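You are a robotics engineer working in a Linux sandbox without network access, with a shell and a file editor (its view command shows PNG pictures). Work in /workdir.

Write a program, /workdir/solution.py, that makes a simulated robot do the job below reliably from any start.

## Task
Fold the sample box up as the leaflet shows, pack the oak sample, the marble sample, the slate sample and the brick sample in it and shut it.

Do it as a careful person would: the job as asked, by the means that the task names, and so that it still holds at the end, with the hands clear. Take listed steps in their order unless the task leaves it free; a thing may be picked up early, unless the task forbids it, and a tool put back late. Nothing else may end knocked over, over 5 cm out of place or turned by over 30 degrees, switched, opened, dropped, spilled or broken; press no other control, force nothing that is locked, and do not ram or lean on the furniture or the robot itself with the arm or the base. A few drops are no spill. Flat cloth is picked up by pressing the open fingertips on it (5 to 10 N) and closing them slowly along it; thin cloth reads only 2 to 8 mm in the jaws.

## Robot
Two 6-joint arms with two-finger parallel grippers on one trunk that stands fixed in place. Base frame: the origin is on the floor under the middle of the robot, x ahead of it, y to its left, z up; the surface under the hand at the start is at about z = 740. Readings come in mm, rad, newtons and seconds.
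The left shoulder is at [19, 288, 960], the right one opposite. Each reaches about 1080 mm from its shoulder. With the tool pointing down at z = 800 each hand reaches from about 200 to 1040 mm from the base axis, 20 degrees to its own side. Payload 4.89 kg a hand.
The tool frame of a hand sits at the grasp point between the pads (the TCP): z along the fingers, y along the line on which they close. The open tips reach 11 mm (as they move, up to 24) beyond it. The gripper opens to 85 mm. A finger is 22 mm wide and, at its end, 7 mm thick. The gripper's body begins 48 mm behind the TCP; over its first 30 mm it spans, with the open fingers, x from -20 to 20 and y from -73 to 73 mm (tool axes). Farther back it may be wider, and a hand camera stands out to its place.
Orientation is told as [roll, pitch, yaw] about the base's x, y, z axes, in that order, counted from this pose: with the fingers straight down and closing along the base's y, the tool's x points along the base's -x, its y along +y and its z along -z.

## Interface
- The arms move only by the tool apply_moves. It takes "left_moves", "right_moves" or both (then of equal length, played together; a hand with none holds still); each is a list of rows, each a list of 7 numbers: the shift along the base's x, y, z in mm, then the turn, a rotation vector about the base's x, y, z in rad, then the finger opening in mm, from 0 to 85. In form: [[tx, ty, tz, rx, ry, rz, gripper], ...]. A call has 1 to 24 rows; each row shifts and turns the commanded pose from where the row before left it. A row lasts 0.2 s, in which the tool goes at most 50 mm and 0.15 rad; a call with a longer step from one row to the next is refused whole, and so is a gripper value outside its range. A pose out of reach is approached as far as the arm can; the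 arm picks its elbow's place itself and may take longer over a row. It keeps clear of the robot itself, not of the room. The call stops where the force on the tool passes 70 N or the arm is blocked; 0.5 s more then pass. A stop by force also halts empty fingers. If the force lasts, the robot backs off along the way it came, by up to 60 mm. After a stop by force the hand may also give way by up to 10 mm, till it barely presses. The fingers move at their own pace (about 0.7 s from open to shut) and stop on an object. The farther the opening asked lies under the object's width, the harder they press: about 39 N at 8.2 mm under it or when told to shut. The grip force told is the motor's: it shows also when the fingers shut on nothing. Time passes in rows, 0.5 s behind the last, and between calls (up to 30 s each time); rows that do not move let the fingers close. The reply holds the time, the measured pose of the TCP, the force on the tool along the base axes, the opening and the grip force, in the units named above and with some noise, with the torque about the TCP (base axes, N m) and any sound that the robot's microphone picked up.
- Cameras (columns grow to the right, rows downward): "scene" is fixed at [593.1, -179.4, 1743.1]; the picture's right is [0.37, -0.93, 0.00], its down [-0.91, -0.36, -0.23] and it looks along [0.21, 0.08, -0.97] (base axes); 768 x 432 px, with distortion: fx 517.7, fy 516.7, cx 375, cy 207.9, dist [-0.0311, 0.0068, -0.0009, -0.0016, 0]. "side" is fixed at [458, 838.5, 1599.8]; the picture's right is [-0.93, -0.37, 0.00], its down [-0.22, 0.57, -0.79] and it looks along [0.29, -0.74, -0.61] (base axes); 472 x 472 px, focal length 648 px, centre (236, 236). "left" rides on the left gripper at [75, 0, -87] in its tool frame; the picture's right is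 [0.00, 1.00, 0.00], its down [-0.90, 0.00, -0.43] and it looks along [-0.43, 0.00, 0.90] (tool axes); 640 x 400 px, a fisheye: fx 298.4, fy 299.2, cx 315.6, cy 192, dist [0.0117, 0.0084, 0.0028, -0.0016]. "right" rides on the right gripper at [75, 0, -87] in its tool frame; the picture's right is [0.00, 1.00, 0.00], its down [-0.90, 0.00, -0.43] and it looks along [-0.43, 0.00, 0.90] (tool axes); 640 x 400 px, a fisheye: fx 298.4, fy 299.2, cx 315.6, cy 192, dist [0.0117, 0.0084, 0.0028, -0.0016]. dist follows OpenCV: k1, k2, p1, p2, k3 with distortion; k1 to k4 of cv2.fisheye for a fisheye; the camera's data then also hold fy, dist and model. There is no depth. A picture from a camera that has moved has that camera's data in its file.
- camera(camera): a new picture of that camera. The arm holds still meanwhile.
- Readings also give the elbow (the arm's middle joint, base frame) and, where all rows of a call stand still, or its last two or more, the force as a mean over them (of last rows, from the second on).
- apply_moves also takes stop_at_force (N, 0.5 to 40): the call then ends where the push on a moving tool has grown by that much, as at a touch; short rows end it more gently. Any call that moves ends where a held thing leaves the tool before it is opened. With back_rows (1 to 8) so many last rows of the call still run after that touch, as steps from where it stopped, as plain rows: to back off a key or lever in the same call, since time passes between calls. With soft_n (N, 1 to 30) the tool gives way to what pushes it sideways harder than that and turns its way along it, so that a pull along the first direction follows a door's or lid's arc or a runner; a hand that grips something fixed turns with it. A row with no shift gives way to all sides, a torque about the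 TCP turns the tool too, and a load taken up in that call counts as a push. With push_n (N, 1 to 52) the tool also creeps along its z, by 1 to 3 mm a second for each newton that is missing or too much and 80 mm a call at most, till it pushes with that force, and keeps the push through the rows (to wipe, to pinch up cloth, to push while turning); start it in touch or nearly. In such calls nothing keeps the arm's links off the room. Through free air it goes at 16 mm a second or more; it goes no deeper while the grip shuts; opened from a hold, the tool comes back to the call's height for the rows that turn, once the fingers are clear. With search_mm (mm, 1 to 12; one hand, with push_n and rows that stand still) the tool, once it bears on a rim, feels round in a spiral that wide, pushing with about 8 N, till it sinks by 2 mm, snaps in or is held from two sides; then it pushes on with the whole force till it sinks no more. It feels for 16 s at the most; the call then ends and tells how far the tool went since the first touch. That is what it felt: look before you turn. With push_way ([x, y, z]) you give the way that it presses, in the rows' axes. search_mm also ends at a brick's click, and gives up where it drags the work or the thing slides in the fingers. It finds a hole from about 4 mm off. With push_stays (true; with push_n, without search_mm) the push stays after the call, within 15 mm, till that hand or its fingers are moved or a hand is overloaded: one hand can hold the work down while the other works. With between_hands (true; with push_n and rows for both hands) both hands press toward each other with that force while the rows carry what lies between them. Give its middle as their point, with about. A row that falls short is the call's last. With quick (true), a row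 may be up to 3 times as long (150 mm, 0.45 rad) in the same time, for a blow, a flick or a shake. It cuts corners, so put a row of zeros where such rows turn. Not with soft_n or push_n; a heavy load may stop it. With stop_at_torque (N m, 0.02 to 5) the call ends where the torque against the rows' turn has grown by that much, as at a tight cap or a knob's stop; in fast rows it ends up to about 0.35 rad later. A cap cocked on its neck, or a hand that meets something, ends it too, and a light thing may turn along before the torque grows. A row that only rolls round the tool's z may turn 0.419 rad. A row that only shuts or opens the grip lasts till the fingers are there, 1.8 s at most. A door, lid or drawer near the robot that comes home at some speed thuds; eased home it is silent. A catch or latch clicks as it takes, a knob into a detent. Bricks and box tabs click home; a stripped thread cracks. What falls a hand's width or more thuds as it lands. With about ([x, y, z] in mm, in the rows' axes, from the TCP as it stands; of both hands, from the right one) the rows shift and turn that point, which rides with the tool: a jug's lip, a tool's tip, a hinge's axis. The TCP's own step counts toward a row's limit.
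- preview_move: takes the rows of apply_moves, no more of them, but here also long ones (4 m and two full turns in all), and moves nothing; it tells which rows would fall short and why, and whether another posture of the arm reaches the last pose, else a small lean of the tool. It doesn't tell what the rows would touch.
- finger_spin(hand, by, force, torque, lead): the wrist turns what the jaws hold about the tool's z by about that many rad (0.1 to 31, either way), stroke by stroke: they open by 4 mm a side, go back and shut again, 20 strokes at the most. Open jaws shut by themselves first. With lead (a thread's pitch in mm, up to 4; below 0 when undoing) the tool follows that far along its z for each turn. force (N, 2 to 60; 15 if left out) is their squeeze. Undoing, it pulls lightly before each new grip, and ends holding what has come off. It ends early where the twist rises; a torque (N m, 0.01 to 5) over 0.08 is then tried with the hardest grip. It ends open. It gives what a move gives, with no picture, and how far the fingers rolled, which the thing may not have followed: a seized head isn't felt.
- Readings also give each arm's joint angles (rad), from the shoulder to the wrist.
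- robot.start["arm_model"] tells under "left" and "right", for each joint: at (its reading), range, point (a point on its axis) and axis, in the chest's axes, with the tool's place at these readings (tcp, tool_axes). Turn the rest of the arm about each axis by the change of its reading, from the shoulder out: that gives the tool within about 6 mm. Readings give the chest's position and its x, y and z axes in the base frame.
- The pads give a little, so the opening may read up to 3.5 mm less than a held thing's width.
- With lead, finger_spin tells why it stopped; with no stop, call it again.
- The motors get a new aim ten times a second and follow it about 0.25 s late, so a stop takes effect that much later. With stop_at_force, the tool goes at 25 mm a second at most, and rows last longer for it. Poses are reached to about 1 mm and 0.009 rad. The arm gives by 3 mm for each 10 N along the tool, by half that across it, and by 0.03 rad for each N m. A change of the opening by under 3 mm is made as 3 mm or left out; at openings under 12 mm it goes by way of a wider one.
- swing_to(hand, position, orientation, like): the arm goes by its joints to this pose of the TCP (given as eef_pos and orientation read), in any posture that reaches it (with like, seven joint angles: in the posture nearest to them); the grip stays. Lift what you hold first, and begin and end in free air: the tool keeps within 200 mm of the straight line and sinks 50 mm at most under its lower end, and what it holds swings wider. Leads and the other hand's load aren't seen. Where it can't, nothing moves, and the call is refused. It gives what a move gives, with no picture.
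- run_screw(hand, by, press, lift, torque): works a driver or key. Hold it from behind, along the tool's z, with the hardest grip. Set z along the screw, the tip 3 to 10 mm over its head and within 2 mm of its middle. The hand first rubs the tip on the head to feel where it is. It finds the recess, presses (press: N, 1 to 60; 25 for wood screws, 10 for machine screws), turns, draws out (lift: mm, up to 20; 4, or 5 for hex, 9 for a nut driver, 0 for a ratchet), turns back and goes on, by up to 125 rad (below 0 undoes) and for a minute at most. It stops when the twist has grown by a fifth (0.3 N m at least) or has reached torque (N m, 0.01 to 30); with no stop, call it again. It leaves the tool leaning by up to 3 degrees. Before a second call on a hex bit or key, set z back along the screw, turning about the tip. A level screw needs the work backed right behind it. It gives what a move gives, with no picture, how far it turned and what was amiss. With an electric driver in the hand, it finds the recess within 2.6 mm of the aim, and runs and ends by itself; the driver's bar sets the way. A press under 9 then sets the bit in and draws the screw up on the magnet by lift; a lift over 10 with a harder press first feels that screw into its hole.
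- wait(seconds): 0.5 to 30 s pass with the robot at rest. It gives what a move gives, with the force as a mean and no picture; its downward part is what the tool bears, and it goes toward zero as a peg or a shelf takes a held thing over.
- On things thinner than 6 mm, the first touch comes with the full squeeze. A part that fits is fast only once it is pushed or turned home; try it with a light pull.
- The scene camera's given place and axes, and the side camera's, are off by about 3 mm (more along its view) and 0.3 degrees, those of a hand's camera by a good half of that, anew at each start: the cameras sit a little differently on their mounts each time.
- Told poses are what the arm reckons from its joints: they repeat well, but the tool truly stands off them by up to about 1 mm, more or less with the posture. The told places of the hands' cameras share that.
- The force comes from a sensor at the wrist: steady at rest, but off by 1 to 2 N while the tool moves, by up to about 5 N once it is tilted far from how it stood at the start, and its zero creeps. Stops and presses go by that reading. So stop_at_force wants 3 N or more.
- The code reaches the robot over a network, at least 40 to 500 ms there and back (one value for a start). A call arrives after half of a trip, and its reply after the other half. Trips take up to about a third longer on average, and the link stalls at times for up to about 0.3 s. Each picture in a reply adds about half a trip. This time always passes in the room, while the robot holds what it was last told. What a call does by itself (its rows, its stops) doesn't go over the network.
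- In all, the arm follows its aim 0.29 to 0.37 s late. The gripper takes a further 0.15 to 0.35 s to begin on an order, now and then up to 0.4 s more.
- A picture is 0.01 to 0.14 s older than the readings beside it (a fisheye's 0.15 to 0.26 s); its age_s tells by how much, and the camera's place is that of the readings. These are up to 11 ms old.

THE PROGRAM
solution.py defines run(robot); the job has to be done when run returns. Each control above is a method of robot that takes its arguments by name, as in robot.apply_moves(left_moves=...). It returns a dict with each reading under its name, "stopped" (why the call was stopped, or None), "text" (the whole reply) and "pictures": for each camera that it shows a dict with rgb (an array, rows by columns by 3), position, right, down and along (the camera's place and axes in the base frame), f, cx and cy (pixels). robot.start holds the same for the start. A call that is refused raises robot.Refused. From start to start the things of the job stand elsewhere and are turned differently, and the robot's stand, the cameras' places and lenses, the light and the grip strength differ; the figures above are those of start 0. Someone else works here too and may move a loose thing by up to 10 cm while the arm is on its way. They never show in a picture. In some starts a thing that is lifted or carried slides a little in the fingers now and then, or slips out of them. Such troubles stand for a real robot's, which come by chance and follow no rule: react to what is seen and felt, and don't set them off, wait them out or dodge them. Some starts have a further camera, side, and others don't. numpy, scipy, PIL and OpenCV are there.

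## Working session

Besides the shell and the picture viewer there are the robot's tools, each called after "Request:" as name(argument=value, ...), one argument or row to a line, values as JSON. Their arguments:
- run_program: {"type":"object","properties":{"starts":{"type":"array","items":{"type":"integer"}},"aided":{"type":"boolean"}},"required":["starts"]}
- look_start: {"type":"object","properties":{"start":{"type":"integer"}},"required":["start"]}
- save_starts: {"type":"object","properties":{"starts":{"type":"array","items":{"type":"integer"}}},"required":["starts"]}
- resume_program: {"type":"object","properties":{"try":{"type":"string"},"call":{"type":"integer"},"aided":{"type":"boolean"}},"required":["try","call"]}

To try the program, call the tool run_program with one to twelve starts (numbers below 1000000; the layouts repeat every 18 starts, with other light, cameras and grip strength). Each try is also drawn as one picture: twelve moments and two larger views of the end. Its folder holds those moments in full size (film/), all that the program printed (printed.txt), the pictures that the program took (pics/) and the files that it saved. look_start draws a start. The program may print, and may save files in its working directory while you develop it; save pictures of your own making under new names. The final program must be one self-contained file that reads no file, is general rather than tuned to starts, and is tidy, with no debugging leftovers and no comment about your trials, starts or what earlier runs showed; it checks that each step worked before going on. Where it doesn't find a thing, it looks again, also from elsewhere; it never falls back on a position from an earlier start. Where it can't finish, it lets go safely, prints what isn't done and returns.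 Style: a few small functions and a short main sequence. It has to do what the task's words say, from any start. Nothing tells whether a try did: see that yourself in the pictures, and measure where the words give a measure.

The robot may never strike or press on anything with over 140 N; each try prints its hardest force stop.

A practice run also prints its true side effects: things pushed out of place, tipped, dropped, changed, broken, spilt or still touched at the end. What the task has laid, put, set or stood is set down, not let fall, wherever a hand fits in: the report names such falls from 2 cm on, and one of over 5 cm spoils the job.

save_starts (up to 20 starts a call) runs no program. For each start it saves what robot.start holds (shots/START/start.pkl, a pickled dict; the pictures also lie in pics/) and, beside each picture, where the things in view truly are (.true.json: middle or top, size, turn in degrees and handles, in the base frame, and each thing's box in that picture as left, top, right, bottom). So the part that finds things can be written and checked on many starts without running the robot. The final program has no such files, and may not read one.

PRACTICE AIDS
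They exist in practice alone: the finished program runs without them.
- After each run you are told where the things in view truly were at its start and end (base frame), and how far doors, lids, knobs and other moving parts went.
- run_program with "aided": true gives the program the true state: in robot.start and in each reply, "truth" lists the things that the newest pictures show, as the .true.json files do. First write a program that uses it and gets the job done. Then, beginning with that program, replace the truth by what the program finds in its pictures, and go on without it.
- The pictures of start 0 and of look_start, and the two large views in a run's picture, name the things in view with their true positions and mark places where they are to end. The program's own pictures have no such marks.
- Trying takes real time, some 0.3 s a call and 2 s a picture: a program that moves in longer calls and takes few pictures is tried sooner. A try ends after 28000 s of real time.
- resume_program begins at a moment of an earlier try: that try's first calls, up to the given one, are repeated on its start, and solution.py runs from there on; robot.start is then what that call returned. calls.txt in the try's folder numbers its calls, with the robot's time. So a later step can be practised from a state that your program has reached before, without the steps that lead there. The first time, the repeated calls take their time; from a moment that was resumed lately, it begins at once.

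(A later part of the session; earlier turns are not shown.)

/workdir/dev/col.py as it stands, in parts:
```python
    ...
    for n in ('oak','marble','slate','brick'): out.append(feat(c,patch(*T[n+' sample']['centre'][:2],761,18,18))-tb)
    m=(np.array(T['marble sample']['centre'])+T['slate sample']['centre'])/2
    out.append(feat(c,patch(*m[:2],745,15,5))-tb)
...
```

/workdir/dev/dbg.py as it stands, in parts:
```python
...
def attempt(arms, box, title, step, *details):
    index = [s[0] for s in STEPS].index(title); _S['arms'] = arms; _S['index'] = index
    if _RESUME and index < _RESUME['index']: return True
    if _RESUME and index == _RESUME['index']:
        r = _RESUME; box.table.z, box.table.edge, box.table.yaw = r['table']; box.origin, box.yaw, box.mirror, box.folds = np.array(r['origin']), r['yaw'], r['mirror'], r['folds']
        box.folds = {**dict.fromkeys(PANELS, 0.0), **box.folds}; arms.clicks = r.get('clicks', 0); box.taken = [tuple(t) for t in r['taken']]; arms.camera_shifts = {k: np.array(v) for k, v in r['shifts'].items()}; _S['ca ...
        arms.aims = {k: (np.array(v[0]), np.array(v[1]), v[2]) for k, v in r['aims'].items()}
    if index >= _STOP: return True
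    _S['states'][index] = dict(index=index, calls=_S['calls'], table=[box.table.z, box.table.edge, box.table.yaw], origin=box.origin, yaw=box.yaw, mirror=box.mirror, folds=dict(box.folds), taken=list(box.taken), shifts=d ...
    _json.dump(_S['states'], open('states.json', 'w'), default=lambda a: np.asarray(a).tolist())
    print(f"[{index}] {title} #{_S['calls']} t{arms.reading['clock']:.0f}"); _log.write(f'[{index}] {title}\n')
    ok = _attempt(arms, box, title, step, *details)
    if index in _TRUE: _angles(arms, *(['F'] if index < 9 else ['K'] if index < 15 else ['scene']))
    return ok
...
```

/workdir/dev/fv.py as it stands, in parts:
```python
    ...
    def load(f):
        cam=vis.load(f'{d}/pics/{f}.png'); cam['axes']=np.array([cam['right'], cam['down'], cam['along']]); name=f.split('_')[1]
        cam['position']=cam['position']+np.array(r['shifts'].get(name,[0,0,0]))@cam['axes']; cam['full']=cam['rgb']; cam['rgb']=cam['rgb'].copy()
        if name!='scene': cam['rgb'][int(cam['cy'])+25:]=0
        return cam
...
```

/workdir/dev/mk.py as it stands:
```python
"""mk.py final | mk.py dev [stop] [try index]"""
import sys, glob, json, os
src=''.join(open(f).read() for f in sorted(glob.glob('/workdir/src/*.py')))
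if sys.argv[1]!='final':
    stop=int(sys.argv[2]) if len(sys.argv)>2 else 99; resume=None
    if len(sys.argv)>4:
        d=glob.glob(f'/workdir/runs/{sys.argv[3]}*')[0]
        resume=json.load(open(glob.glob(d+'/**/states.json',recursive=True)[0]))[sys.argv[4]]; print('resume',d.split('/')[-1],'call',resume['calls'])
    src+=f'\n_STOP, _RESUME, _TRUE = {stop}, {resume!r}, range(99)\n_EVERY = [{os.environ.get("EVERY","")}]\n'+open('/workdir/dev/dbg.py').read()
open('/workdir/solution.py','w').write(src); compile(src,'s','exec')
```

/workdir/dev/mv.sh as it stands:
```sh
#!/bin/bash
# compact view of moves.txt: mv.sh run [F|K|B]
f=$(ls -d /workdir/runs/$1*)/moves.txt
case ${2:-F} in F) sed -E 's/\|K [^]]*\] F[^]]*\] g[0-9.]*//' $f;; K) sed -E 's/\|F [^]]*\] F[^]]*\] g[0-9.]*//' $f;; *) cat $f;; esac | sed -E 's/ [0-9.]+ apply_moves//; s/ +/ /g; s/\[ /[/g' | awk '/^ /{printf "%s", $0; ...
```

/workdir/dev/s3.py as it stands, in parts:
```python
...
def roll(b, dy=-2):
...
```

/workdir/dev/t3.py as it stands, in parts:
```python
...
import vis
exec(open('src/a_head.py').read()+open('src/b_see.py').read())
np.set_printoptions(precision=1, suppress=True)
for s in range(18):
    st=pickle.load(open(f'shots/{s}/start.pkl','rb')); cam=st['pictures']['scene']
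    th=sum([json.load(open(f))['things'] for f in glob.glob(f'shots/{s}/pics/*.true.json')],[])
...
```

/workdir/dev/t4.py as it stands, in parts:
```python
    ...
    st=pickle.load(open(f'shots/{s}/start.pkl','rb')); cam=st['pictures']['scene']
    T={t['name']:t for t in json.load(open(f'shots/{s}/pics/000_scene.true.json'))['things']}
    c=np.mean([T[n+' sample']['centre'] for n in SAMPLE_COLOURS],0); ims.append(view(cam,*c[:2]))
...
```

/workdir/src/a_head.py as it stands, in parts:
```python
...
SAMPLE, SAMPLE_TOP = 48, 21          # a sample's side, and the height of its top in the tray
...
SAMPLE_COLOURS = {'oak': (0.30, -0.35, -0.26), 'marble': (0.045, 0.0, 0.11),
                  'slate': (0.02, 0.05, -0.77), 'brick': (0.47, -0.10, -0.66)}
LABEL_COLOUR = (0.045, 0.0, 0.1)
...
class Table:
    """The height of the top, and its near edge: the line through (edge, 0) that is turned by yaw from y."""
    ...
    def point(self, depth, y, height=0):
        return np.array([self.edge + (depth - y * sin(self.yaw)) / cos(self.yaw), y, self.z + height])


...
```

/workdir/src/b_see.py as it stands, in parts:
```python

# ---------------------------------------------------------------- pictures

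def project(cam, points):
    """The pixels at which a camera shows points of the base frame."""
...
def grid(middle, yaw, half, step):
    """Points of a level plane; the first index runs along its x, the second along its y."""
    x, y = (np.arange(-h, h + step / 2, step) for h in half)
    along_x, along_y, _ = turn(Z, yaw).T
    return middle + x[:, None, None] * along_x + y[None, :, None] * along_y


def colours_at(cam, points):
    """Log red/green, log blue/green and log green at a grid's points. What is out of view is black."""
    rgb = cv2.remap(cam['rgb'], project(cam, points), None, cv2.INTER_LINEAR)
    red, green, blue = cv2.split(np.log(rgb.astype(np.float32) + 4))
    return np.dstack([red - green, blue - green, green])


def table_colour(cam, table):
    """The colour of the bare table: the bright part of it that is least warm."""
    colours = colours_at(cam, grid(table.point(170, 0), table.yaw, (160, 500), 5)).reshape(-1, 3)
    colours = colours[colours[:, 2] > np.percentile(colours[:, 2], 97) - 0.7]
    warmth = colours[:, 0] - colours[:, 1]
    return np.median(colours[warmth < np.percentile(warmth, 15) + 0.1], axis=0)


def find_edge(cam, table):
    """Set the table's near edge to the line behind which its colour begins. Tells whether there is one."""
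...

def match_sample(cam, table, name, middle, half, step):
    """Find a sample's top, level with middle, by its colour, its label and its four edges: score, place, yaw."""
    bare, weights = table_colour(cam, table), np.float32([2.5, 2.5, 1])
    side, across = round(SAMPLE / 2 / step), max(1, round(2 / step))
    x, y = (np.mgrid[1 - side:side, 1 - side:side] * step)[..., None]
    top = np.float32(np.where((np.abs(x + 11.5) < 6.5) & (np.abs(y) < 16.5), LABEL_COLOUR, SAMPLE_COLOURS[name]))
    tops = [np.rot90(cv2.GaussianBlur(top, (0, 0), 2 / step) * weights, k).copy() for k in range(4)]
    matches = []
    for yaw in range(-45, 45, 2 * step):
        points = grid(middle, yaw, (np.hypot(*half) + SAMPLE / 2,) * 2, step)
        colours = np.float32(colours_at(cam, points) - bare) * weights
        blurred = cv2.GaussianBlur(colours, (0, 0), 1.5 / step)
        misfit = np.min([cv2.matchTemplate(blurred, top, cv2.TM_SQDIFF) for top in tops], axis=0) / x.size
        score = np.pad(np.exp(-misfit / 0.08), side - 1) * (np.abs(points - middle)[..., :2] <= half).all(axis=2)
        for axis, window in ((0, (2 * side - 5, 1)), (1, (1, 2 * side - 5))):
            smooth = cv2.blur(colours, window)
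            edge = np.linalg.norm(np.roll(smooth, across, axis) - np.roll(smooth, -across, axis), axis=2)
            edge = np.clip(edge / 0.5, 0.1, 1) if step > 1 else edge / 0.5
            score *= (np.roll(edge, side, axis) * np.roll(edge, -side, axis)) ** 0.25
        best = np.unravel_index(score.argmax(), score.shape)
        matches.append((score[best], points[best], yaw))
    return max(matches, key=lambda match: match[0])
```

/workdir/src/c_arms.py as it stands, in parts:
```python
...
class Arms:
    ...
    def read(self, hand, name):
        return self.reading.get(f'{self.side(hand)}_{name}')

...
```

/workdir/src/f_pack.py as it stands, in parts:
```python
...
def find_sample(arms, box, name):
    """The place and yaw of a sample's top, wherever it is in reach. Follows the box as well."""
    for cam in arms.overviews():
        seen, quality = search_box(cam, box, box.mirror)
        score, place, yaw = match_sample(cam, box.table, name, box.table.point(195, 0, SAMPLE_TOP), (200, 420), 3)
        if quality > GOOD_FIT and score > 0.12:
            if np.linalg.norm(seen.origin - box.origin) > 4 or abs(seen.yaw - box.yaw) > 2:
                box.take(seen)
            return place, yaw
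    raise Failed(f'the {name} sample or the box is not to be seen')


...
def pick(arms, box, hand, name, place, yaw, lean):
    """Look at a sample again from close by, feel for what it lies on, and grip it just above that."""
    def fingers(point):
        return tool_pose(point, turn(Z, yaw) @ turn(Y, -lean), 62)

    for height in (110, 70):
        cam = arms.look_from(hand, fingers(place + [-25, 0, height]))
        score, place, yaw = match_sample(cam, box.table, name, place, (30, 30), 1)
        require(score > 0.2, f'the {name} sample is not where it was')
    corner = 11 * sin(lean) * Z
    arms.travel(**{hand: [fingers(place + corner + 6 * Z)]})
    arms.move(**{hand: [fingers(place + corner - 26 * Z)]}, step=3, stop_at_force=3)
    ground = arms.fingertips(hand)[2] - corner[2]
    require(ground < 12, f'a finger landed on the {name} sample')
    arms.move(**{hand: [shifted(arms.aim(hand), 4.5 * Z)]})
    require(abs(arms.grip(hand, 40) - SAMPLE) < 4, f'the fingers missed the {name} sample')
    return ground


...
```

```bash
cd /workdir; cat > dev/t7.py <<'E'
import sys, json, pickle, glob, time; sys.path.insert(0,'dev')
exec(open('src/a_head.py').read()+open('src/b_see.py').read())
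np.set_printoptions(precision=2, suppress=True)
tiles=[]
for s in range(18):
    st=pickle.load(open(f'shots/{s}/start.pkl','rb')); cam=st['pictures']['scene']
    table=Table(); find_edge(cam,table); n='slate'
    T={t['name']:t for t in json.load(open(f'shots/{s}/pics/000_scene.true.json'))['things']}
    sc,p,yaw=match_sample(cam,table,n,np.array([*T['slate sample']['centre'][:2],761]),(20,20),3)
    c2=dict(cam); c2['rgb']=cam['rgb'].copy(); uv=project(cam,p[None,None])[0,0]; cv2.circle(c2['rgb'],tuple(np.int32(uv)),15,(120,120,120),-1)
    sc2,p2,y2=match_sample(c2,table,n,table.point(195,0,21),(200,420),3)
    col=[]
    for q,y,v in ((p,yaw,sc),(p2,y2,sc2)):
        im=cv2.remap(cam['rgb'],project(cam,grid(q,y,(44,44),1)),None,cv2.INTER_LINEAR)[...,::-1].copy(); cv2.putText(im,f'{v:.2f}',(2,10),0,0.4,(0,255,255)); col.append(im)
    tiles.append(np.vstack(col))
cv2.imwrite('v/g.png',np.hstack(tiles))
E
python3 dev/t7.py
```

```text
(no output)
```

View /workdir/v/g.png

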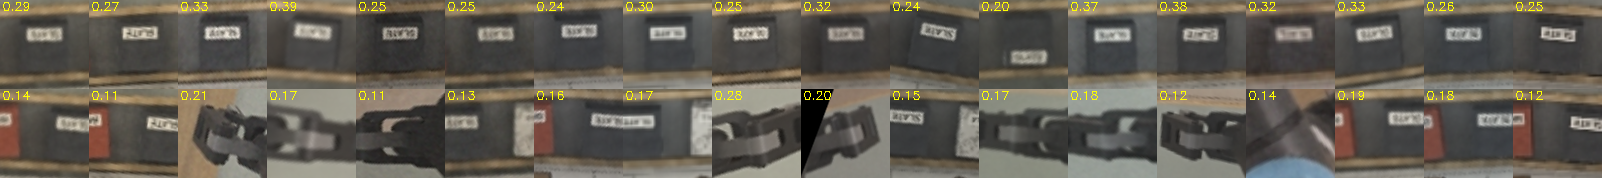

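```bash
cd /workdir; python3 - <<'E'
p='src/b_see.py'; s=open(p).read()
i=s.index("def match_sample")
s=s[:i]+'''def match_sample(cam, table, name, middle, half, step):
    """Find a sample's top, level with middle, by its colour, its label and its four edges: score, place, yaw."""
    bare, scale = table_colour(cam, table), np.float32([2.5, 2.5, 1])
    side, across = round(SAMPLE / 2 / step), max(1, round(2 / step))
    x, y = np.mgrid[1 - side:side, 1 - side:side] * step
    label = np.float32(np.clip(6.5 - np.abs(x + 11.5) + step / 2, 0, step) / step
                       * np.clip(16.5 - np.abs(y) + step / 2, 0, step) / step)
    label = cv2.GaussianBlur(label, (0, 0), 2 / step)[..., None]
    top = np.float32(label * LABEL_COLOUR + (1 - label) * SAMPLE_COLOURS[name]) * scale
    weight = (1 + 1.5 * label) / np.linalg.norm(1 + 1.5 * label)
    matches = []
    for yaw in range(-45, 45, 2 * step):
        points = grid(middle, yaw, (np.hypot(*half) + SAMPLE / 2,) * 2, step)
        colours = np.float32(colours_at(cam, points) - bare) * scale
        blurred = cv2.GaussianBlur(colours, (0, 0), 2 / step)
        misfit = np.min([cv2.matchTemplate(blurred, np.rot90(top, k).copy(), cv2.TM_SQDIFF,
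                                           mask=np.rot90(weight, k).copy()) for k in range(4)], axis=0)
        score = np.pad(np.exp(-misfit / 0.08), side - 1) * (np.abs(points - middle)[..., :2] <= half).all(axis=2)
        for axis, window in ((0, (2 * side - 5, 1)), (1, (1, 2 * side - 5))):
            smooth = cv2.blur(colours, window)
            edge = np.linalg.norm(np.roll(smooth, across, axis) - np.roll(smooth, -across, axis), axis=2)
            edge = 0.1 + np.tanh(edge / 0.6)
            score *= (np.roll(edge, side, axis) * np.roll(edge, -side, axis)) ** 0.25
        best = np.unravel_index(score.argmax(), score.shape)
        matches.append((score[best], points[best], yaw))
    return max(matches, key=lambda match: match[0])
'''
open(p,'w').write(s)
E
for L in 0.1 -0.1; do sed -i -E "s/^LABEL_COLOUR = .*/LABEL_COLOUR = (0.045, 0.0, $L)/" src/a_head.py; echo L $L; python3 dev/t3.py | cut -c1-150 | sed -n '1,3p;9p;11,12p;15p;19,26p'; done
```

```text
L 0.1
0 q0.97 |oa 0.57 [-4  0] -6 (0.03) |ma 0.88 [-2  1] 1 (0.26) |sl 0.31 [-2  2] -1 (0.20) |br 0.65 [-2  2] 4 (0.01) t 0.9 2.0
1 q0.96 |oa 0.67 [-3  1] 0 (0.03) |ma 0.93 [-2  0] -5 (0.25) |sl 0.29 [-4 -6] -7 (0.16) |br 0.55 [-3  1] 4 (0.01) t 0.9 2.0
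2 q0.90 |oa 0.55 [0 1] 0 (0.04) |ma 0.82 [ 2 -1] 1 (0.33) |sl 0.39 [1 0] -1 (0.17) |br 0.46 [-1  1] 4 (0.01) t 0.8 2.1
8 q0.94 |oa 0.55 [-2  0] -2 (0.03) |ma 0.86 [-2  0] -1 (0.27) |sl 0.31 [-3  4] -3 (0.15) |br 0.56 [-3  0] 2 (0.01) t 0.8 1.8
10 q0.95 |oa 0.70 [-2  1] 0 (0.02) |ma 0.94 [-2 -1] 1 (0.35) |sl 0.30 [-3  0] -1 (0.20) |br 0.69 [-2 -3] -2 (0.02) t 0.8 1.9
11 q0.93 |oa 0.51 [2 1] -5 (0.03) |ma 0.88 [-4  0] 2 (0.25) |sl 0.25 [ 1 -1] 6 (0.16) |br 0.52 [1 1] -1 (0.02) t 0.9 1.9
14 q0.84 |oa 0.53 [-2 -1] 0 (0.03) |ma 0.80 [-1  0] 7 (0.27) |sl 0.40 [-2 -1] -1 (0.14) |br 0.48 [-3  1] 4 (0.02) t 0.8 2.0
204_right |br 0.51 [-3.3 -1.7] 0 |sl 0.45 [-2.6 -3.3] -1 |ma 0.75 [-2.8 -4.2] -1 |oa 0.55 [-3.3 -5.5] -2
214_right |br 0.00 [ 29.4 -16.4] -30 |sl 0.40 [-2.5 -1.3] -1 |ma 0.72 [-3.7 -3.1] -1 |oa 0.52 [-3.4 -3.5] -2
224_right |br 0.00 [26.  29.6] 22 |sl 0.12 [-12.9  29.8] -3 |ma 0.70 [-2.5 -1.3] 1 |oa 0.54 [-3.3 -2.6] 0
234_right |br 0.00 [-0.3  4.8] 18 |sl 0.06 [-16.  -21.7] 3 |ma 0.10 [ 29.9 -12.7] 27 |oa 0.55 [-3.3 -1.6] 0
oak (np.float32(0.51991683), array([619.9, -45.4, 761. ]), 3) (np.float32(0.016614951), array([989.5, 371.5, 761. ]), -39)
marble (np.float32(0.94546527), array([ 620.4, -111.5,  761. ]), 3) (np.float32(0.24756013), array([999.9,  20.2, 761. ]), 21)
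slate (np.float32(0.5704312), array([675.3, -45. , 761. ]), -3) (np.float32(0.082935154), array([941.1,  -4.2, 761. ]), 3)
brick (np.float32(0.5235021), array([ 677.5, -111.5,  761. ]), 3) (np.float32(0.0025929874), array([ 999.6, -202.5,  761. ]), 3)
L -0.1
Still running in the background as job /tmp/bash_jobs.1000/9df47128e9a6 (pid 5375).
```

```bash
cd /workdir; tail -16 /tmp/bash_jobs.1000/9df47128e9a6/stdout; nproc; grep LABEL_COLOUR src/a_head.py
```

```text
L -0.1
0 q0.97 |oa 0.48 [-4  0] -6 (0.04) |ma 0.69 [-2  1] 1 (0.24) |sl 0.29 [0 2] -7 (0.20) |br 0.60 [-2  2] 4 (0.01) t 0.7 2.0
1 q0.96 |oa 0.61 [-3  1] 0 (0.04) |ma 0.78 [-2  0] -5 (0.26) |sl 0.29 [-2 -5] -1 (0.12) |br 0.55 [-3  1] 4 (0.01) t 0.8 1.9
2 q0.90 |oa 0.51 [0 1] 0 (0.04) |ma 0.67 [ 2 -1] 1 (0.33) |sl 0.35 [1 3] -1 (0.21) |br 0.42 [-1  1] 4 (0.01) t 0.8 1.8
8 q0.94 |oa 0.50 [-2  0] -2 (0.04) |ma 0.69 [-2  0] -1 (0.27) |sl 0.31 [-3  4] -3 (0.31) |br 0.55 [-3  0] 2 (0.01) t 0.8 1.9
10 q0.95 |oa 0.65 [-2  1] 0 (0.03) |ma 0.83 [-2 -1] 1 (0.45) |sl 0.29 [ 0 -1] 5 (0.21) |br 0.66 [-2  0] -2 (0.02) t 0.8 1.9
11 q0.93 |oa 0.46 [2 1] -5 (0.03) |ma 0.70 [-4  0] 2 (0.24) |sl 0.24 [ 1 -7] 6 (0.18) |br 0.45 [1 1] -1 (0.01) t 0.7 2.1
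14 q0.84 |oa 0.47 [-2 -1] 0 (0.04) |ma 0.70 [-1  0] 7 (0.27) |sl 0.35 [-2 -1] -1 (0.19) |br 0.48 [-3  1] 4 (0.01) t 0.8 2.0
204_right |br 0.57 [-3.3 -1.7] 0 |sl 0.46 [-2.6 -3.3] -1 |ma 0.62 [-2.8 -4.2] -1 |oa 0.48 [-3.3 -5.5] -2
214_right |br 0.00 [  2.8 -14.4] -4 |sl 0.42 [-2.5 -1.3] -1 |ma 0.61 [-3.7 -3.1] -1 |oa 0.49 [-3.4 -3.5] -2
224_right |br 0.00 [-0.3 -6.4] -4 |sl 0.16 [-12.9  29.8] -3 |ma 0.59 [-2.5 -1.3] 1 |oa 0.52 [-3.4 -2.5] -2
234_right |br 0.00 [-0.3  4.8] 18 |sl 0.08 [-16.  -21.7] 3 |ma 0.14 [-16.8  11.5] 1 |oa 0.54 [-3.3 -1.6] 0
oak (np.float32(0.54112715), array([619.9, -45.4, 761. ]), 3) (np.float32(0.025699705), array([989.7, 369.1, 761. ]), -45)
marble (np.float32(0.8179123), array([ 620.4, -111.5,  761. ]), 3) (np.float32(0.21731426), array([995. , 102.2, 761. ]), 9)
slate (np.float32(0.6011598), array([675.3, -45. , 761. ]), -3) (np.float32(0.09206137), array([941.1,  -4.2, 761. ]), 3)
brick (np.float32(0.50117576), array([ 677.5, -111.5,  761. ]), 3) (np.float32(0.0035079485), array([ 999.6, -202.5,  761. ]), 3)
2
LABEL_COLOUR = (0.045, 0.0, -0.1)
```

```bash
cd /workdir; sed -i -E "s/^LABEL_COLOUR = .*/LABEL_COLOUR = (0.045, 0.0, 0.1)/" src/a_head.py; sed -i "s/score > 0.12:/score > 0.15:/; s/require(score > 0.2,/require(score > 0.25,/" src/f_pack.py
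python3 - <<'E'
p='/workdir/dev/dbg.py'; s=open(p).read()
s=s.replace("    if index >= _STOP: return True\n","    if index > _STOP: return True\n")
s=s.replace("""    print(f"[{index}] {title}""","""    if index == _STOP: return True
    print(f"[{index}] {title}""")
open(p,'w').write(s)
E
python3 dev/mk.py dev 19 032 14; sed -n '156,160p' runs/032_start6/calls.txt
```

```text
resume 032_start6 call 158
156 376.1 s wait
157 378.9 s apply_moves
158 379.0 s camera
159 382.8 s apply_moves
160 385.0 s apply_moves
```

Request:
resume_program(
  try="032_start6",
  call=158,
  aided=true,
)

```text
start 6: the program ran to its end; ended at 766 s after 157 calls; force stops 0; side effects: none; picture: runs/033_start6/film.png
truly, at the start (base frame, mm): sample box middle [766.0, -4.0, 741.0], turned 6.0 degrees; oak sample middle [1008.0, 133.0, 753.0], turned -87.0 degrees; sample box inside top [765.0, -3.0, 743.0], turned 6.0 degrees; marble sample middle [1008.0, 54.0, 753.0], turned -94.0 degrees; slate sample middle [1008.0, -25.0, 753.0], turned -92.0 degrees; brick sample middle [1008.0, -104.0, 753.0], turned -85.0 degrees; sample box left lid wing middle [646.0, 204.0, 741.0], turned to 0.0 degrees (shut 90.0, open 0.0); sample box left back ear middle [649.0, 95.0, 741.0], turned to 0.0 degrees (shut 90.0, open 0.0); sample box left front ear middle [672.0, -127.0, 741.0], turned to 0.0 degrees (shut 90.0, open 0.0); sample box lid middle [743.0, 212.0, 741.0], turned to 0.0 degrees (shut 90.0, open 0.0); sample box lid flap middle [732.0, 313.0, 741.0], turned to 0.0 degrees (shut 90.0, open 0.0); sample box inner wall middle [782.0, -160.0, 741.0], turned to 0.0 degrees (shut 90.0, open 0.0); sample box wall top middle [780.0, -138.0, 741.0],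 turned to 0.0 degrees (shut 90.0, open 0.0); sample box back wall middle [754.0, 106.0, 741.0], turned to -0.0 degrees (shut 90.0, open 0.0); sample box front wall middle [777.0, -115.0, 741.0], turned to -0.0 degrees (shut 90.0, open 0.0); sample box left side middle [660.0, -15.0, 741.0], turned to 0.0 degrees (shut 90.0, open 0.0)
truly, at the end (base frame, mm): sample box middle [697.0, -86.0, 741.0], turned 1.0 degrees; oak sample middle [729.0, -117.0, 751.0], turned -89.0 degrees; sample box inside top [697.0, -84.0, 743.0], turned 1.0 degrees; marble sample middle [666.0, -41.0, 751.0], turned -89.0 degrees; slate sample middle [1008.0, -25.0, 753.0], turned -92.0 degrees; brick sample middle [1008.0, -104.0, 753.0], turned -85.0 degrees; sample box lid flap middle [692.0, 181.0, 873.0], turned to 64.2 degrees (shut 90.0, open 0.0); sample box left lid wing middle [605.0, 104.0, 823.0], turned to 65.8 degrees (shut 90.0, open 0.0); sample box lid middle [693.0, 111.0, 810.0], turned to -1.2 degrees (shut 90.0, open 0.0); sample box right lid wing middle [782.0, 107.0, 823.0], turned to 64.2 degrees (shut 90.0, open 0.0); sample box back wall middle [695.0, 22.0, 753.0], turned to 34.1 degrees (shut 90.0, open 0.0); sample box left back ear middle [631.0, 2.0, 761.0], turned to 88.0 degrees (shut 90.0, open 0.0); sample box right back ear middle [760.0, 4.0, 761.0], turned to 88.0 degrees (shut 90.0, open 0.0); sample box left front ear middle [636.0, -175.0, 761.0], turned to 89.5 degrees (shut 90.0, open 0.0); sample box wall top middle [699.0, -174.0, 781.0], turned to 87.3 degrees (shut 90.0, open 0.0); sample box left side middle [610.0, -87.0, 761.0], turned to 88.9 degrees (shut 90.0, open 0.0)
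truly, parts that move: sample box left lid wing turns from 90 (shut) to 0 (open) degrees: 0 at the start, 0 to 114.1 on the way, 65.8 at the end; sample box left back ear turns from 90 (shut) to 0 (open) degrees: 0 at the start, -21 to 155.7 on the way, 88 at the end; sample box left front ear turns from 90 (shut) to 0 (open) degrees: 0 at the start, 0 to 92.4 on the way, 89.5 at the end; sample box lid turns from 90 (shut) to 0 (open) degrees: 0 at the start, -2.7 to 9.9 on the way, -1.2 at the end; sample box lid flap turns from 90 (shut) to 0 (open) degrees: 0 at the start, 0 to 111.3 on the way, 64.2 at the end; sample box inner wall turns from 90 (shut) to 0 (open) degrees: 0 at the start, 0 to 109.2 on the way, 91.6 at the end; sample box wall top turns from 90 (shut) to 0 (open) degrees: 0 at the start, 0 to 97.8 on the way, 87.3 at the end; sample box back wall turns from 90 (shut) to 0 (open) degrees: -0 at the start, -0 to 41.7 on the way, 34.1 at the end
 q0.58 [696.5 -78.    1.8]  err [-0.5  8.   0.8]
   marble#268 0.92 [666.6 -42.6] 3 err [ 0.6 -1.6] 2.0
   fit#271 q0.89 [695.9 -87.2   2.6]  err [-1.  -1.5  1.3]
   marble#271 0.25 [677.4 324.5] 3 err [ 11.4 365.5] 2.0
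   marble#273 0.17 [697.7 348.7] -39 err [ 31.7 389.7] -40.0
Packing the marble sample: the marble sample is not where it was
Trying to pack the marble sample: the marble sample is not in its place
   fit#276 q0.59 [696.5 -77.4   1.8]  err [-0.5  8.6  0.8]
   marble#276 0.92 [666.6 -42.6] 3 err [ 0.6 -1.6] 2.0
   fit#279 q0.88 [695.9 -87.    2.6]  err [-0.9 -1.3  1.4]
   marble#279 0.26 [677.4 324.5] 3 err [ 11.4 365.5] 2.0
   marble#281 0.17 [696.4 353.3] 37 err [ 30.4 394.3] 36.0
Packing the marble sample: the marble sample is not where it was
   fit#284 q0.60 [696.3 -77.2   1.8]  err [-0.7  8.8  0.8]
   marble#284 0.92 [666.6 -42.6] 3 err [ 0.6 -1.6] 2.0
   fit#287 q0.89 [696.  -87.    2.6]  err [-0.9 -1.3  1.4]
   marble#287 0.26 [677.4 324.5] 3 err [ 11.4 365.5] 2.0
   marble#289 0.17 [696.9 353.1] -35 err [ 30.9 394.1] -36.0
Packing the marble sample: the marble sample is not where it was
   fit#292 q0.59 [696.3 -77.4   1.8]  err [-0.7  8.6  0.8]
   marble#292 0.92 [666.6 -42.6] 3 err [ 0.6 -1.6] 2.0
   fit#295 q0.89 [696.  -86.9   2.5]  err [-0.9 -1.2  1.3]
   marble#295 0.27 [677.4 324.5] 3 err [ 11.4 365.5] 2.0
   marble#297 0.17 [697.1 354.3] -39 err [ 31.1 395.3] -40.0
Packing the marble sample: the marble sample is not where it was
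   fit#300 q0.58 [696.5 -78.    1.8]  err [-0.5  8.   0.8]
   marble#300 0.92 [666.6 -42.6] 3 err [ 0.6 -1.6] 2.0
   fit#303 q0.88 [695.9 -86.9   2.5]  err [-1.  -1.2  1.3]
   marble#303 0.26 [677.4 324.5] 3 err [ 11.4 365.5] 2.0
   marble#305 0.17 [696.7 351.5] 43 err [ 30.7 392.5] 42.0
Packing the marble sample: the marble sample is not where it was
   fit#308 q0.59 [696.3 -77.4   1.7]  err [-0.7  8.6  0.7]
   marble#308 0.92 [666.6 -42.6] 3 err [ 0.6 -1.6] 2.0
   fit#311 q0.89 [696.1 -86.6   2.5]  err [-0.7 -0.9  1.3]
   marble#311 0.26 [677.6 325.7] 9 err [ 11.6 366.7] 8.0
   marble#313 0.18 [694.2 351.6] -39 err [ 28.2 392.6] -40.0
Packing the marble sample: the marble sample is not where it was
Trying to pack the marble sample: the marble sample is not in its place
     true [696.7 -85.7   1. ] bw34 Lbe88 Lfe90 Lwg66 Ls89 lid-1 flap64 Rbe88 Rwg64 top87
Not done: pack the marble sample; pack the slate sample; pack the brick sample; tuck the wings in; tuck the flap in; push the box onto the table
```

```bash
cd /workdir; head -28 runs/033_start6/printed.txt | cut -c1-170; dev/mv.sh 033 B | sed -n '11,50p' | cut -c1-140
```

```text
[14] fold the flap #158 t379
   push 10.3
   fit#168 q0.89 [699.6 -76.6   0.8]  err [-0.  -0.6 -0. ] bw42
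     true [699.6 -76.    0.8] bw42 fw89 in92 Lbe89 Lfe90 Ls89 Rbe88 Rfe90 Rs89 top87
[15] pack the oak sample #169 t406
   fit#171 q0.96 [698.6 -77.3   0.7]  err [-0.4 -1.3 -0.3]
   oak#171 0.57 [1005.9  131.4] 3 err [-2.1 -1.6] 0.0
   oak#173 0.59 [1007.5  132.1] 3 err [-0.5 -0.9] 0.0
   oak#175 0.60 [1007.   132.6] 3 err [-1.  -0.4] 0.0
   fit#186 q0.89 [698.6 -75.1   1.2]  err [-0.4  0.9  0.2]
   oak#186 0.49 [ 728.3 -109.8] 9 err [-2.7 -1.8] 8.0
     true [699. -76.   1.] Lfe90 Lwg66 flap64
[16] pack the marble sample #187 t446
   fit#189 q0.89 [698.6 -75.1   1.2]  err [-0.4  0.9  0.2]
   marble#189 0.78 [1009.7   54.3] -3 err [1.7 0.3] 1.0
   marble#191 0.69 [1007.2   53. ] -3 err [-0.8 -1. ] 1.0
   marble#193 0.64 [1008.8   53.4] -5 err [ 0.8 -0.6] -1.0
   fit#204 q0.60 [696.4 -77.3   1.8]  err [-0.6  8.7  0.8]
   marble#204 0.92 [666.6 -42.6] 3 err [ 0.6 -1.6] 2.0
   fit#207 q0.89 [695.9 -86.8   2.5]  err [-1.  -1.1  1.3]
   marble#207 0.24 [677.2 327.5] 3 err [ 11.2 368.5] 2.0
   marble#209 0.17 [695.9 344.4] -35 err [ 29.9 385.4] -36.0
Packing the marble sample: the marble sample is not where it was
   fit#212 q0.58 [696.2 -78.    1.7]  err [-0.8  8.   0.7]
   marble#212 0.92 [666.6 -42.6] 3 err [ 0.6 -1.6] 2.0
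   fit#215 q0.88 [695.9 -87.    2.5]  err [-0.9 -1.3  1.3]
   marble#215 0.25 [677.6 325.7] 9 err [ 11.6 366.7] 8.0
   marble#217 0.18 [695.4 340.3] -39 err [ 29.4 381.3] -40.0
167 |F [7.9 -30.1 6.9] F[-3.7 1. 30.4] g0.0 |K [89. 229.9 264.6] F[-0.7 -1. -0.5] g0.0 
[15] pack the oak sample
170 |F [-273.6 -349.5 257. ] F[-0.3 0.7 0.6] g0.0 |K [-261.5 510.6 271.1] F[-0.5 -0.8 -1.2] g0.0 
172 |F [-273.7 -349.8 256.9] F[-0.7 0.7 0.3] g0.0 |K [282.8 204.1 131.2] F[-1.8 1.3 0.4] g62.4 
174 |F [-273.6 -349.6 257. ] F[-0.7 1. 0.3] g0.0 |K [284.8 205.3 91.5] F[-1.1 0.2 -1. ] g61.9 
176 |F [-273.8 -349.6 257. ] F[-0.8 0.7 0.3] g0.0 |K [309.5 205.1 32.7] F[-2. 1. -0.1] g62.4 
177 |F [-273.7 -349.5 257. ] F[-0.6 0.6 0. ] g0.0 |K [309.7 205.5 10.5] F[-1.7 0.5 0.5] g62.4 
178 |F [-273.7 -349.6 257. ] F[-0.8 0.4 0. ] g0.0 |K [309.4 205.4 15.4] F[-1.7 0.5 -1.6] g62.4 
179 |F [-273.7 -349.5 256.9] F[-1. 0.7 0.2] g0.0 |K [310.6 205.5 12.7] F[-1.9 0.7 -1.8] g48.0 
180 |F [-273.6 -349.5 256.9] F[-1. 0.8 0.3] g0.0 |K [30.5 -31. 57.1] F[-1.5 0.1 -0.9] g48.0 
181 |F [-273.7 -349.5 257. ] F[-0.8 0.6 0.4] g0.0 |K [30. -31.8 19.6] F[-2.3 1. -0.7] g48.0 
182 |F [-273.6 -349.6 256.9] F[-0.9 0.6 0.4] g0.0 |K [30.6 -31.8 10.8] F[-1.7 0.5 -0.9] g48.0 
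183 |F [-273.7 -349.5 257. ] F[-0.9 0.7 0.6] g0.0 |K [30.1 -31.8 11.8] F[-1.6 0.5 -0.5] g54.0 
184 |F [-273.6 -349.5 256.9] F[-0.7 0.7 0.6] g0.0 |K [30. -31.6 111. ] F[-1.3 -0.5 -0.8] g54.0 
185 |F [-274.2 -349.9 270.5] F[-0.5 0.8 0.3] g0.0 |K [-263.2 509.2 269.4] F[0.2 -0.9 -0.4] g0.0 
[16] pack the marble sample
188 |F [-274.3 -349.9 270.4] F[-0.8 0.8 0.5] g0.0 |K [-262.5 510.9 270.8] F[-0.4 -0.8 -1. ] g0.0 
190 |F [-274.3 -350. 270.4] F[-0.3 0.8 0.6] g0.0 |K [287.1 126.8 131. ] F[-2.1 0.9 0. ] g61.9 
192 |F [-274.3 -350. 270.4] F[-0.2 0.7 0.9] g0.0 |K [284.6 125.7 91.3] F[-2.2 0.7 -0.2] g61.9 
194 |F [-274.4 -350. 270.4] F[-0.6 0.5 0.3] g0.0 |K [311. 125.5 33.7] F[-1.6 1.4 -0.3] g61.9 
195 |F [-274.3 -349.9 270.4] F[-0.3 0.4 0.8] g0.0 |K [311.4 125.9 12. ] F[-1.8 1.2 0.1] g61.9 
196 |F [-274.3 -349.9 270.4] F[-0.2 0.6 0.6] g0.0 |K [311.4 125.8 16.4] F[-1.9 0.8 0. ] g61.9 
197 |F [-274.3 -349.9 270.4] F[-0.3 0.7 0.5] g0.0 |K [313.1 125.7 14.4] F[-2.4 0.5 -0.2] g48.0 
198 |F [-274.2 -349.9 270.3] F[-0.5 0.4 0.6] g0.0 |K [-30.7 35.7 58.3] F[-1.3 0.9 -1.2] g48.0 
199 |F [-274.4 -350. 270.4] F[-0.7 0.3 0.6] g0.0 |K [-30.6 35.6 20.4] F[-1.9 0.9 -0.9] g48.0 
200 |F [-274.3 -349.9 270.4] F[-0.5 0.3 0.5] g0.0 |K [-30.5 35.5 12.2] F[-1.8 1.6 0.4] g48.0 
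201 |F [-274.3 -349.9 270.4] F[-0.5 0.3 0.6] g0.0 |K [-31.2 35.5 13.1] F[-2.1 1.4 0. ] g54.4 
202 |F [-274.3 -349.9 270.4] F[-0.7 0.4 0.5] g0.0 |K [-31.3 35.8 113. ] F[-1.9 0.9 -1.1] g54.4 
203 |F [-274.3 -349.9 270.4] F[-0.7 0.5 0.5] g0.0 |K [-263.6 509.5 270.1] F[-0.4 -1.5 -1.1] g0.0 
205 |F [59.3 -4.2 320.1] F[-0.8 0.3 0.3] g0.0 |K [-263.8 510.1 270.1] F[-0.6 -1.1 -0.6] g0.0 
207 |F [-275. -350.1 270.1] F[-0.7 0.7 0.3] g0.0 |K [-263.7 509.7 270.2] F[-1. -0.7 -0.8] g0.0 
208 |F [-281.1 -331.3 270.2] F[-0.8 0.6 0.2] g0.0 |K [-25.7 416. 131.1] F[-1.9 -0.4 -1.1] g61.9 
210 |F [-281.1 -331.2 270.2] F[-0.5 0.5 0.3] g0.0 |K [-34.3 415.9 180.2] F[-0.8 0.1 -0.1] g61.9 
211 |F [-281.1 -331.2 270.3] F[-0.9 0.8 0.3] g0.0 |K [-242.7 527.5 270. ] F[0.2 -0.7 -1.4] g0.0 
213 |F [63.4 3.8 319.3] F[-0.8 0.5 0.7] g0.0 |K [-242.5 527.7 269.9] F[-0.1 -1.5 -0.6] g0.0 
215 |F [-281. -331.2 270.1] F[-0.8 0.8 1. ] g0.0 |K [-242.5 527.5 269.9] F[-0.4 -1.2 -0.5] g0.0 
216 |F [-281. -331.3 270.1] F[-0.4 1. 0.5] g0.0 |K [-24.8 413.6 131.1] F[-1.1 0.4 -0.4] g62.4 
218 |F [-281. -331.2 270.1] F[-0.7 1.1 0.4] g0.0 |K [-34.1 413. 180.9] F[-0.5 -0.6 -1. ] g62.4 
219 |F [-281. -331.2 270.1] F[-1.1 0.7 0.5] g0.0 |K [-243.5 528. 270.8] F[-0.2 -0.7 -0.4] g0.0 
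221 |F [62.6 3.7 321. ] F[-1.2 1. 0.5] g0.0 |K [-242.7 527.7 270.5] F[-0.2 -0.7 -1.2] g0.0 
```

View /workdir/runs/033_start6/film.png

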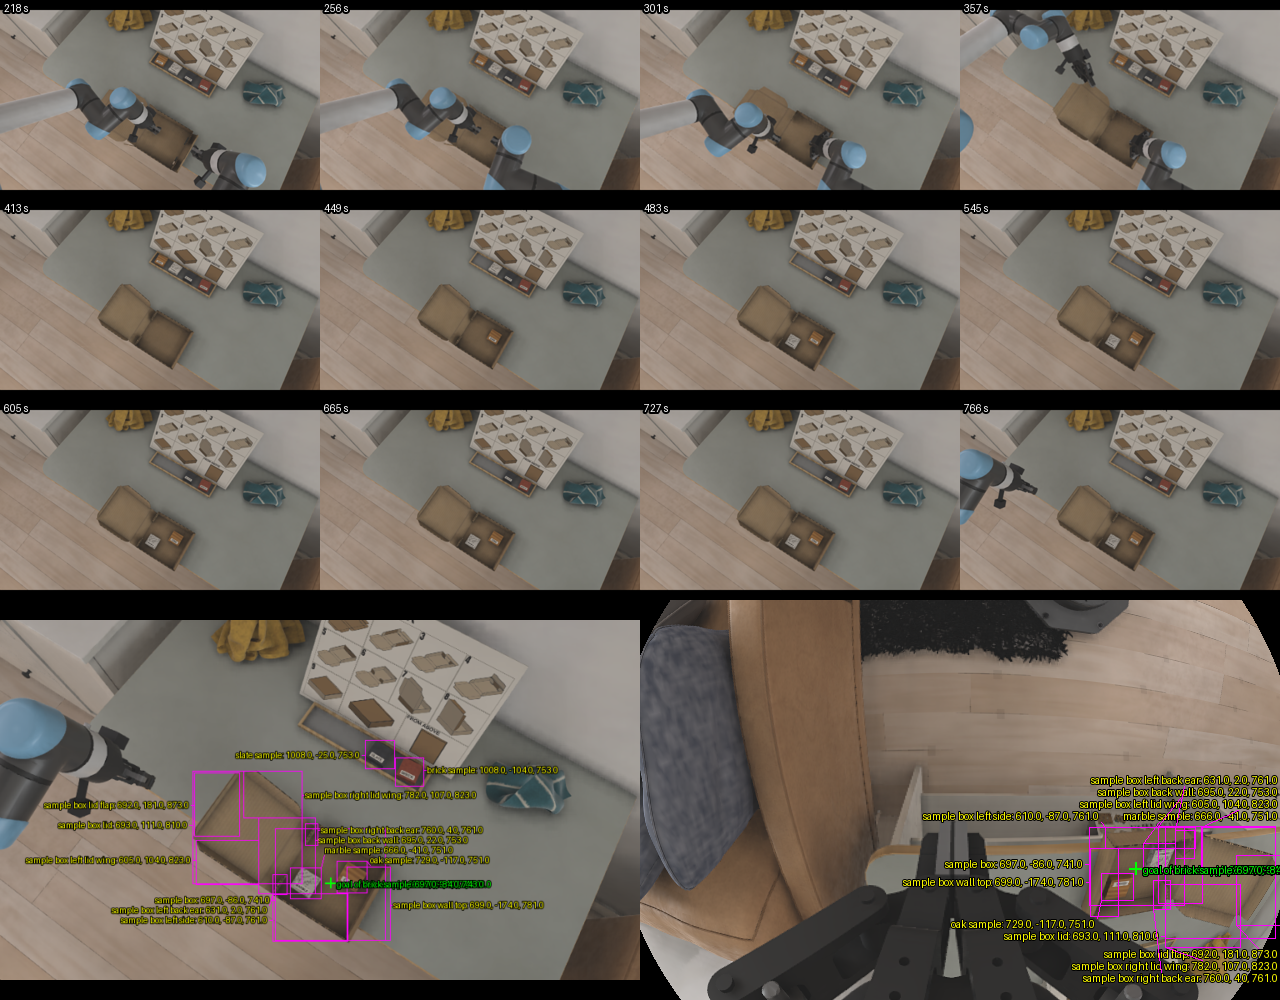

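```bash
cd /workdir; cat dev/reach.py | head -60; python3 - <<'E'
import pickle, numpy as np
st=pickle.load(open('/workdir/shots/6/start.pkl','rb'))
m=st['arm_model']['left']
print(m.keys() if isinstance(m,dict) else type(m))
print(m)
E
```

```text
import numpy as np
def margin(side, p, R):
    """817 less the shoulder-wrist distance; side +1 left"""
    W = p - 242*R[:,2] - [60, side*420, 960]
    rho = np.hypot(W[0], W[1]); phi = np.arctan2(W[1], W[0]) + side*np.arcsin(134/rho)
    u = np.array([np.cos(phi), np.sin(phi), 0]); n = np.array([-u[1], u[0], 0])
    a = np.cross(n, R[:,2]); s5 = np.linalg.norm(a); a /= s5
    a = -a
    P = W - 100*a
    return 816.8 - np.hypot(P@u, P[2]), s5
if __name__=='__main__':
    R0=np.diag([-1.,1,-1])
    print(margin(1,np.array([585,114.5,1012]),R0), 817-np.hypot(492.4,294.1), margin(-1,np.array([638.6,-417.7,1074.2]),R0))
dict_keys(['at', 'range', 'point', 'axis', 'slides', 'tcp', 'tool_axes'])
{'at': [0.13875, 0.13003, 0.0, 1.76802, 1.89787, 1.56765, 0.13806], 'range': [[-2.96706, 2.96706], [-1.65806, 1.95477], [0.0, 0.0], [0.03491, 2.86234], [-1.15192, 4.76475], [-2.96706, 2.96706], [-3.05433, 3.05433]], 'point': [[60.0, 420.0, 0.0], [40.9, 283.3, 0.0], [40.9, 283.3, 0.0], [113.6, 405.4, 421.4], [481.3, 354.1, 295.4], [463.7, 228.3, 295.4], [562.7, 214.2, 195.4]], 'axis': [[0.0, 0.0, -1.0], [0.1383, 0.9904, 0.0], [0.0, 0.0, 0.0], [0.1383, 0.9904, 0.0], [-0.1383, -0.9904, 0.0], [0.9904, -0.1383, -0.0002], [0.0006, 0.003, 1.0]], 'slides': [False, False, False, False, False, False, False], 'tcp': [562.6, 213.8, 53.3], 'tool_axes': [[-1.0, 0.0008, 0.0006], [0.0008, 1.0, -0.003], [-0.0006, -0.003, -1.0]]}
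```

```bash
cd /workdir; cat dev/dry.py; R=runs/033_start6; ls $R/pics | grep png | head -12
```

```text
import sys, glob; sys.path.insert(0,'dev')
from reach import margin
exec(''.join(open(f).read() for f in sorted(glob.glob('src/*.py'))))
class Dry(Arms):
    def __init__(s, box): s.box=box; s.aims={k:tool_pose(np.array([430,y,1010.]),np.eye(3)) for k,y in (('left',430),('right',-430))}; s.w={}; s.reading={}; s.rows=0
    def move(s, step=40, **o):
        paths=s.paths({h:o.pop(h) for h in END if h in o}, step); s.rows+=max(map(len,paths.values()))+3
        for h,path in paths.items():
            for p in path[1:]:
                m,s5=margin(1 if s.side(h)=='left' else -1,p[0],p[1]); a,b=s.w.get(h,(999,9)); s.w[h]=(min(a,m),min(b,s5))
            s.aims[s.side(h)]=path[-1]
    def measured(s,h): return s.aim(h)[:2]
    def read(s,h,n): return {'opening':max(s.aim(h)[2],9)}.get(n)
    def feel(s,*a): return np.zeros(3)
    def picture(s,c): return {}
require=lambda *a:None
place_blank=calibrate=find_box=lambda *a:None
fit_box=lambda cam,box,*a,**k:(box,1)
res={}
for edge,dy in ((600,0),(650,0),(655,-10),(655,10)):
    box=Box(Table()); box.table.edge=edge; box.origin=box.table.point(WORK_DEPTH,WORK_Y+dy); arms=Dry(box)
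    for title,f,*a in STEPS:
        if f is pack: continue
        arms.w={}; arms.rows=0; f(arms,box,*a)
        res.setdefault(title,[]).append(' '.join(f'{h}{v[0]:4.0f}/{v[1]:.2f}' for h,v in sorted(arms.w.items())))
    res[title]
for t,v in res.items(): print(f'{t:28}',' | '.join(f'{x:21}' for x in v))
for p in ((1008,0),(1008,25),(1008,54),(1008,104),(1008,134),(1008,203),(990,2),(958,4),(958,75),(958,174),(1030,0),(900,0)):
    L=lean_to_reach(p); print(p, round(L), [round(margin(1,*tool_pose(np.array([p[0]+dx,p[1],z]),turn(Z,yaw)@turn(Y,-L),62)[:2])[0]) for dx,z,yaw in ((0,750,0),(0,750,7),(-25,871,7))], round(margin(1,*tool_pose(np.array([p[0]-80,min(p[1],25),800]),turn(Y,-L),48)[:2])[0]), round(margin(1,*tool_pose(np.array([p[0]-311+31,-106,750]),turn(Y,-L),48)[:2])[0]))
199_left.png
210_left.png
211_left.png
213_scene.png
215_left.png
217_left.png
229_scene.png
230_scene.png
232_scene.png
234_left.png
236_left.png
248_scene.png
```

```bash
cd /workdir; ls v | head -40; python3 - <<'E'
import cv2
a=cv2.imread('/workdir/runs/033_start6/pics/234_left.png'); b=cv2.imread('/workdir/runs/033_start6/pics/232_scene.png'); print(a.shape,b.shape)
E
```

```text
a.png
b.png
g.png
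m.png
m2.png
ov.png
sc0.png
sc1.png
sc2.png
(400, 640, 3) (432, 768, 3)
```

```bash
cd /workdir; python3 - <<'E'
import cv2, json, glob, numpy as np
for s in (6,2,5,9):
    f=f'/workdir/shots/{s}/pics/000_side.png'
    import os; print(s, os.path.exists(f))
b=cv2.imread('/workdir/runs/033_start6/pics/232_scene.png')
src=np.float32([[418,-62],[640,62],[512,196],[362,104]])
c=cv2.resize(b[0:215,340:650],None,fx=4,fy=4,interpolation=cv2.INTER_CUBIC)
cv2.imwrite('/workdir/v/a.png',c)
E
grep -l "" runs/00[2-6]*/printed.txt | head; ls runs/002_start0/pics runs/003_start2/pics | grep png | head -30
```

```text
6 True
2 True
5 True
9 True
runs/002_start0/printed.txt
runs/003_start2/printed.txt
runs/004_start2/printed.txt
runs/005_start2/printed.txt
runs/006_start2/printed.txt
000_left.png
000_right.png
000_scene.png
000_side.png
002_right.png
004_right.png
007_right.png
010_right.png
012_right.png
018_right.png
019_scene.png
020_side.png
022_right.png
025_right.png
000_left.png
000_right.png
000_scene.png
000_side.png
004_right.png
006_right.png
008_right.png
011_right.png
```

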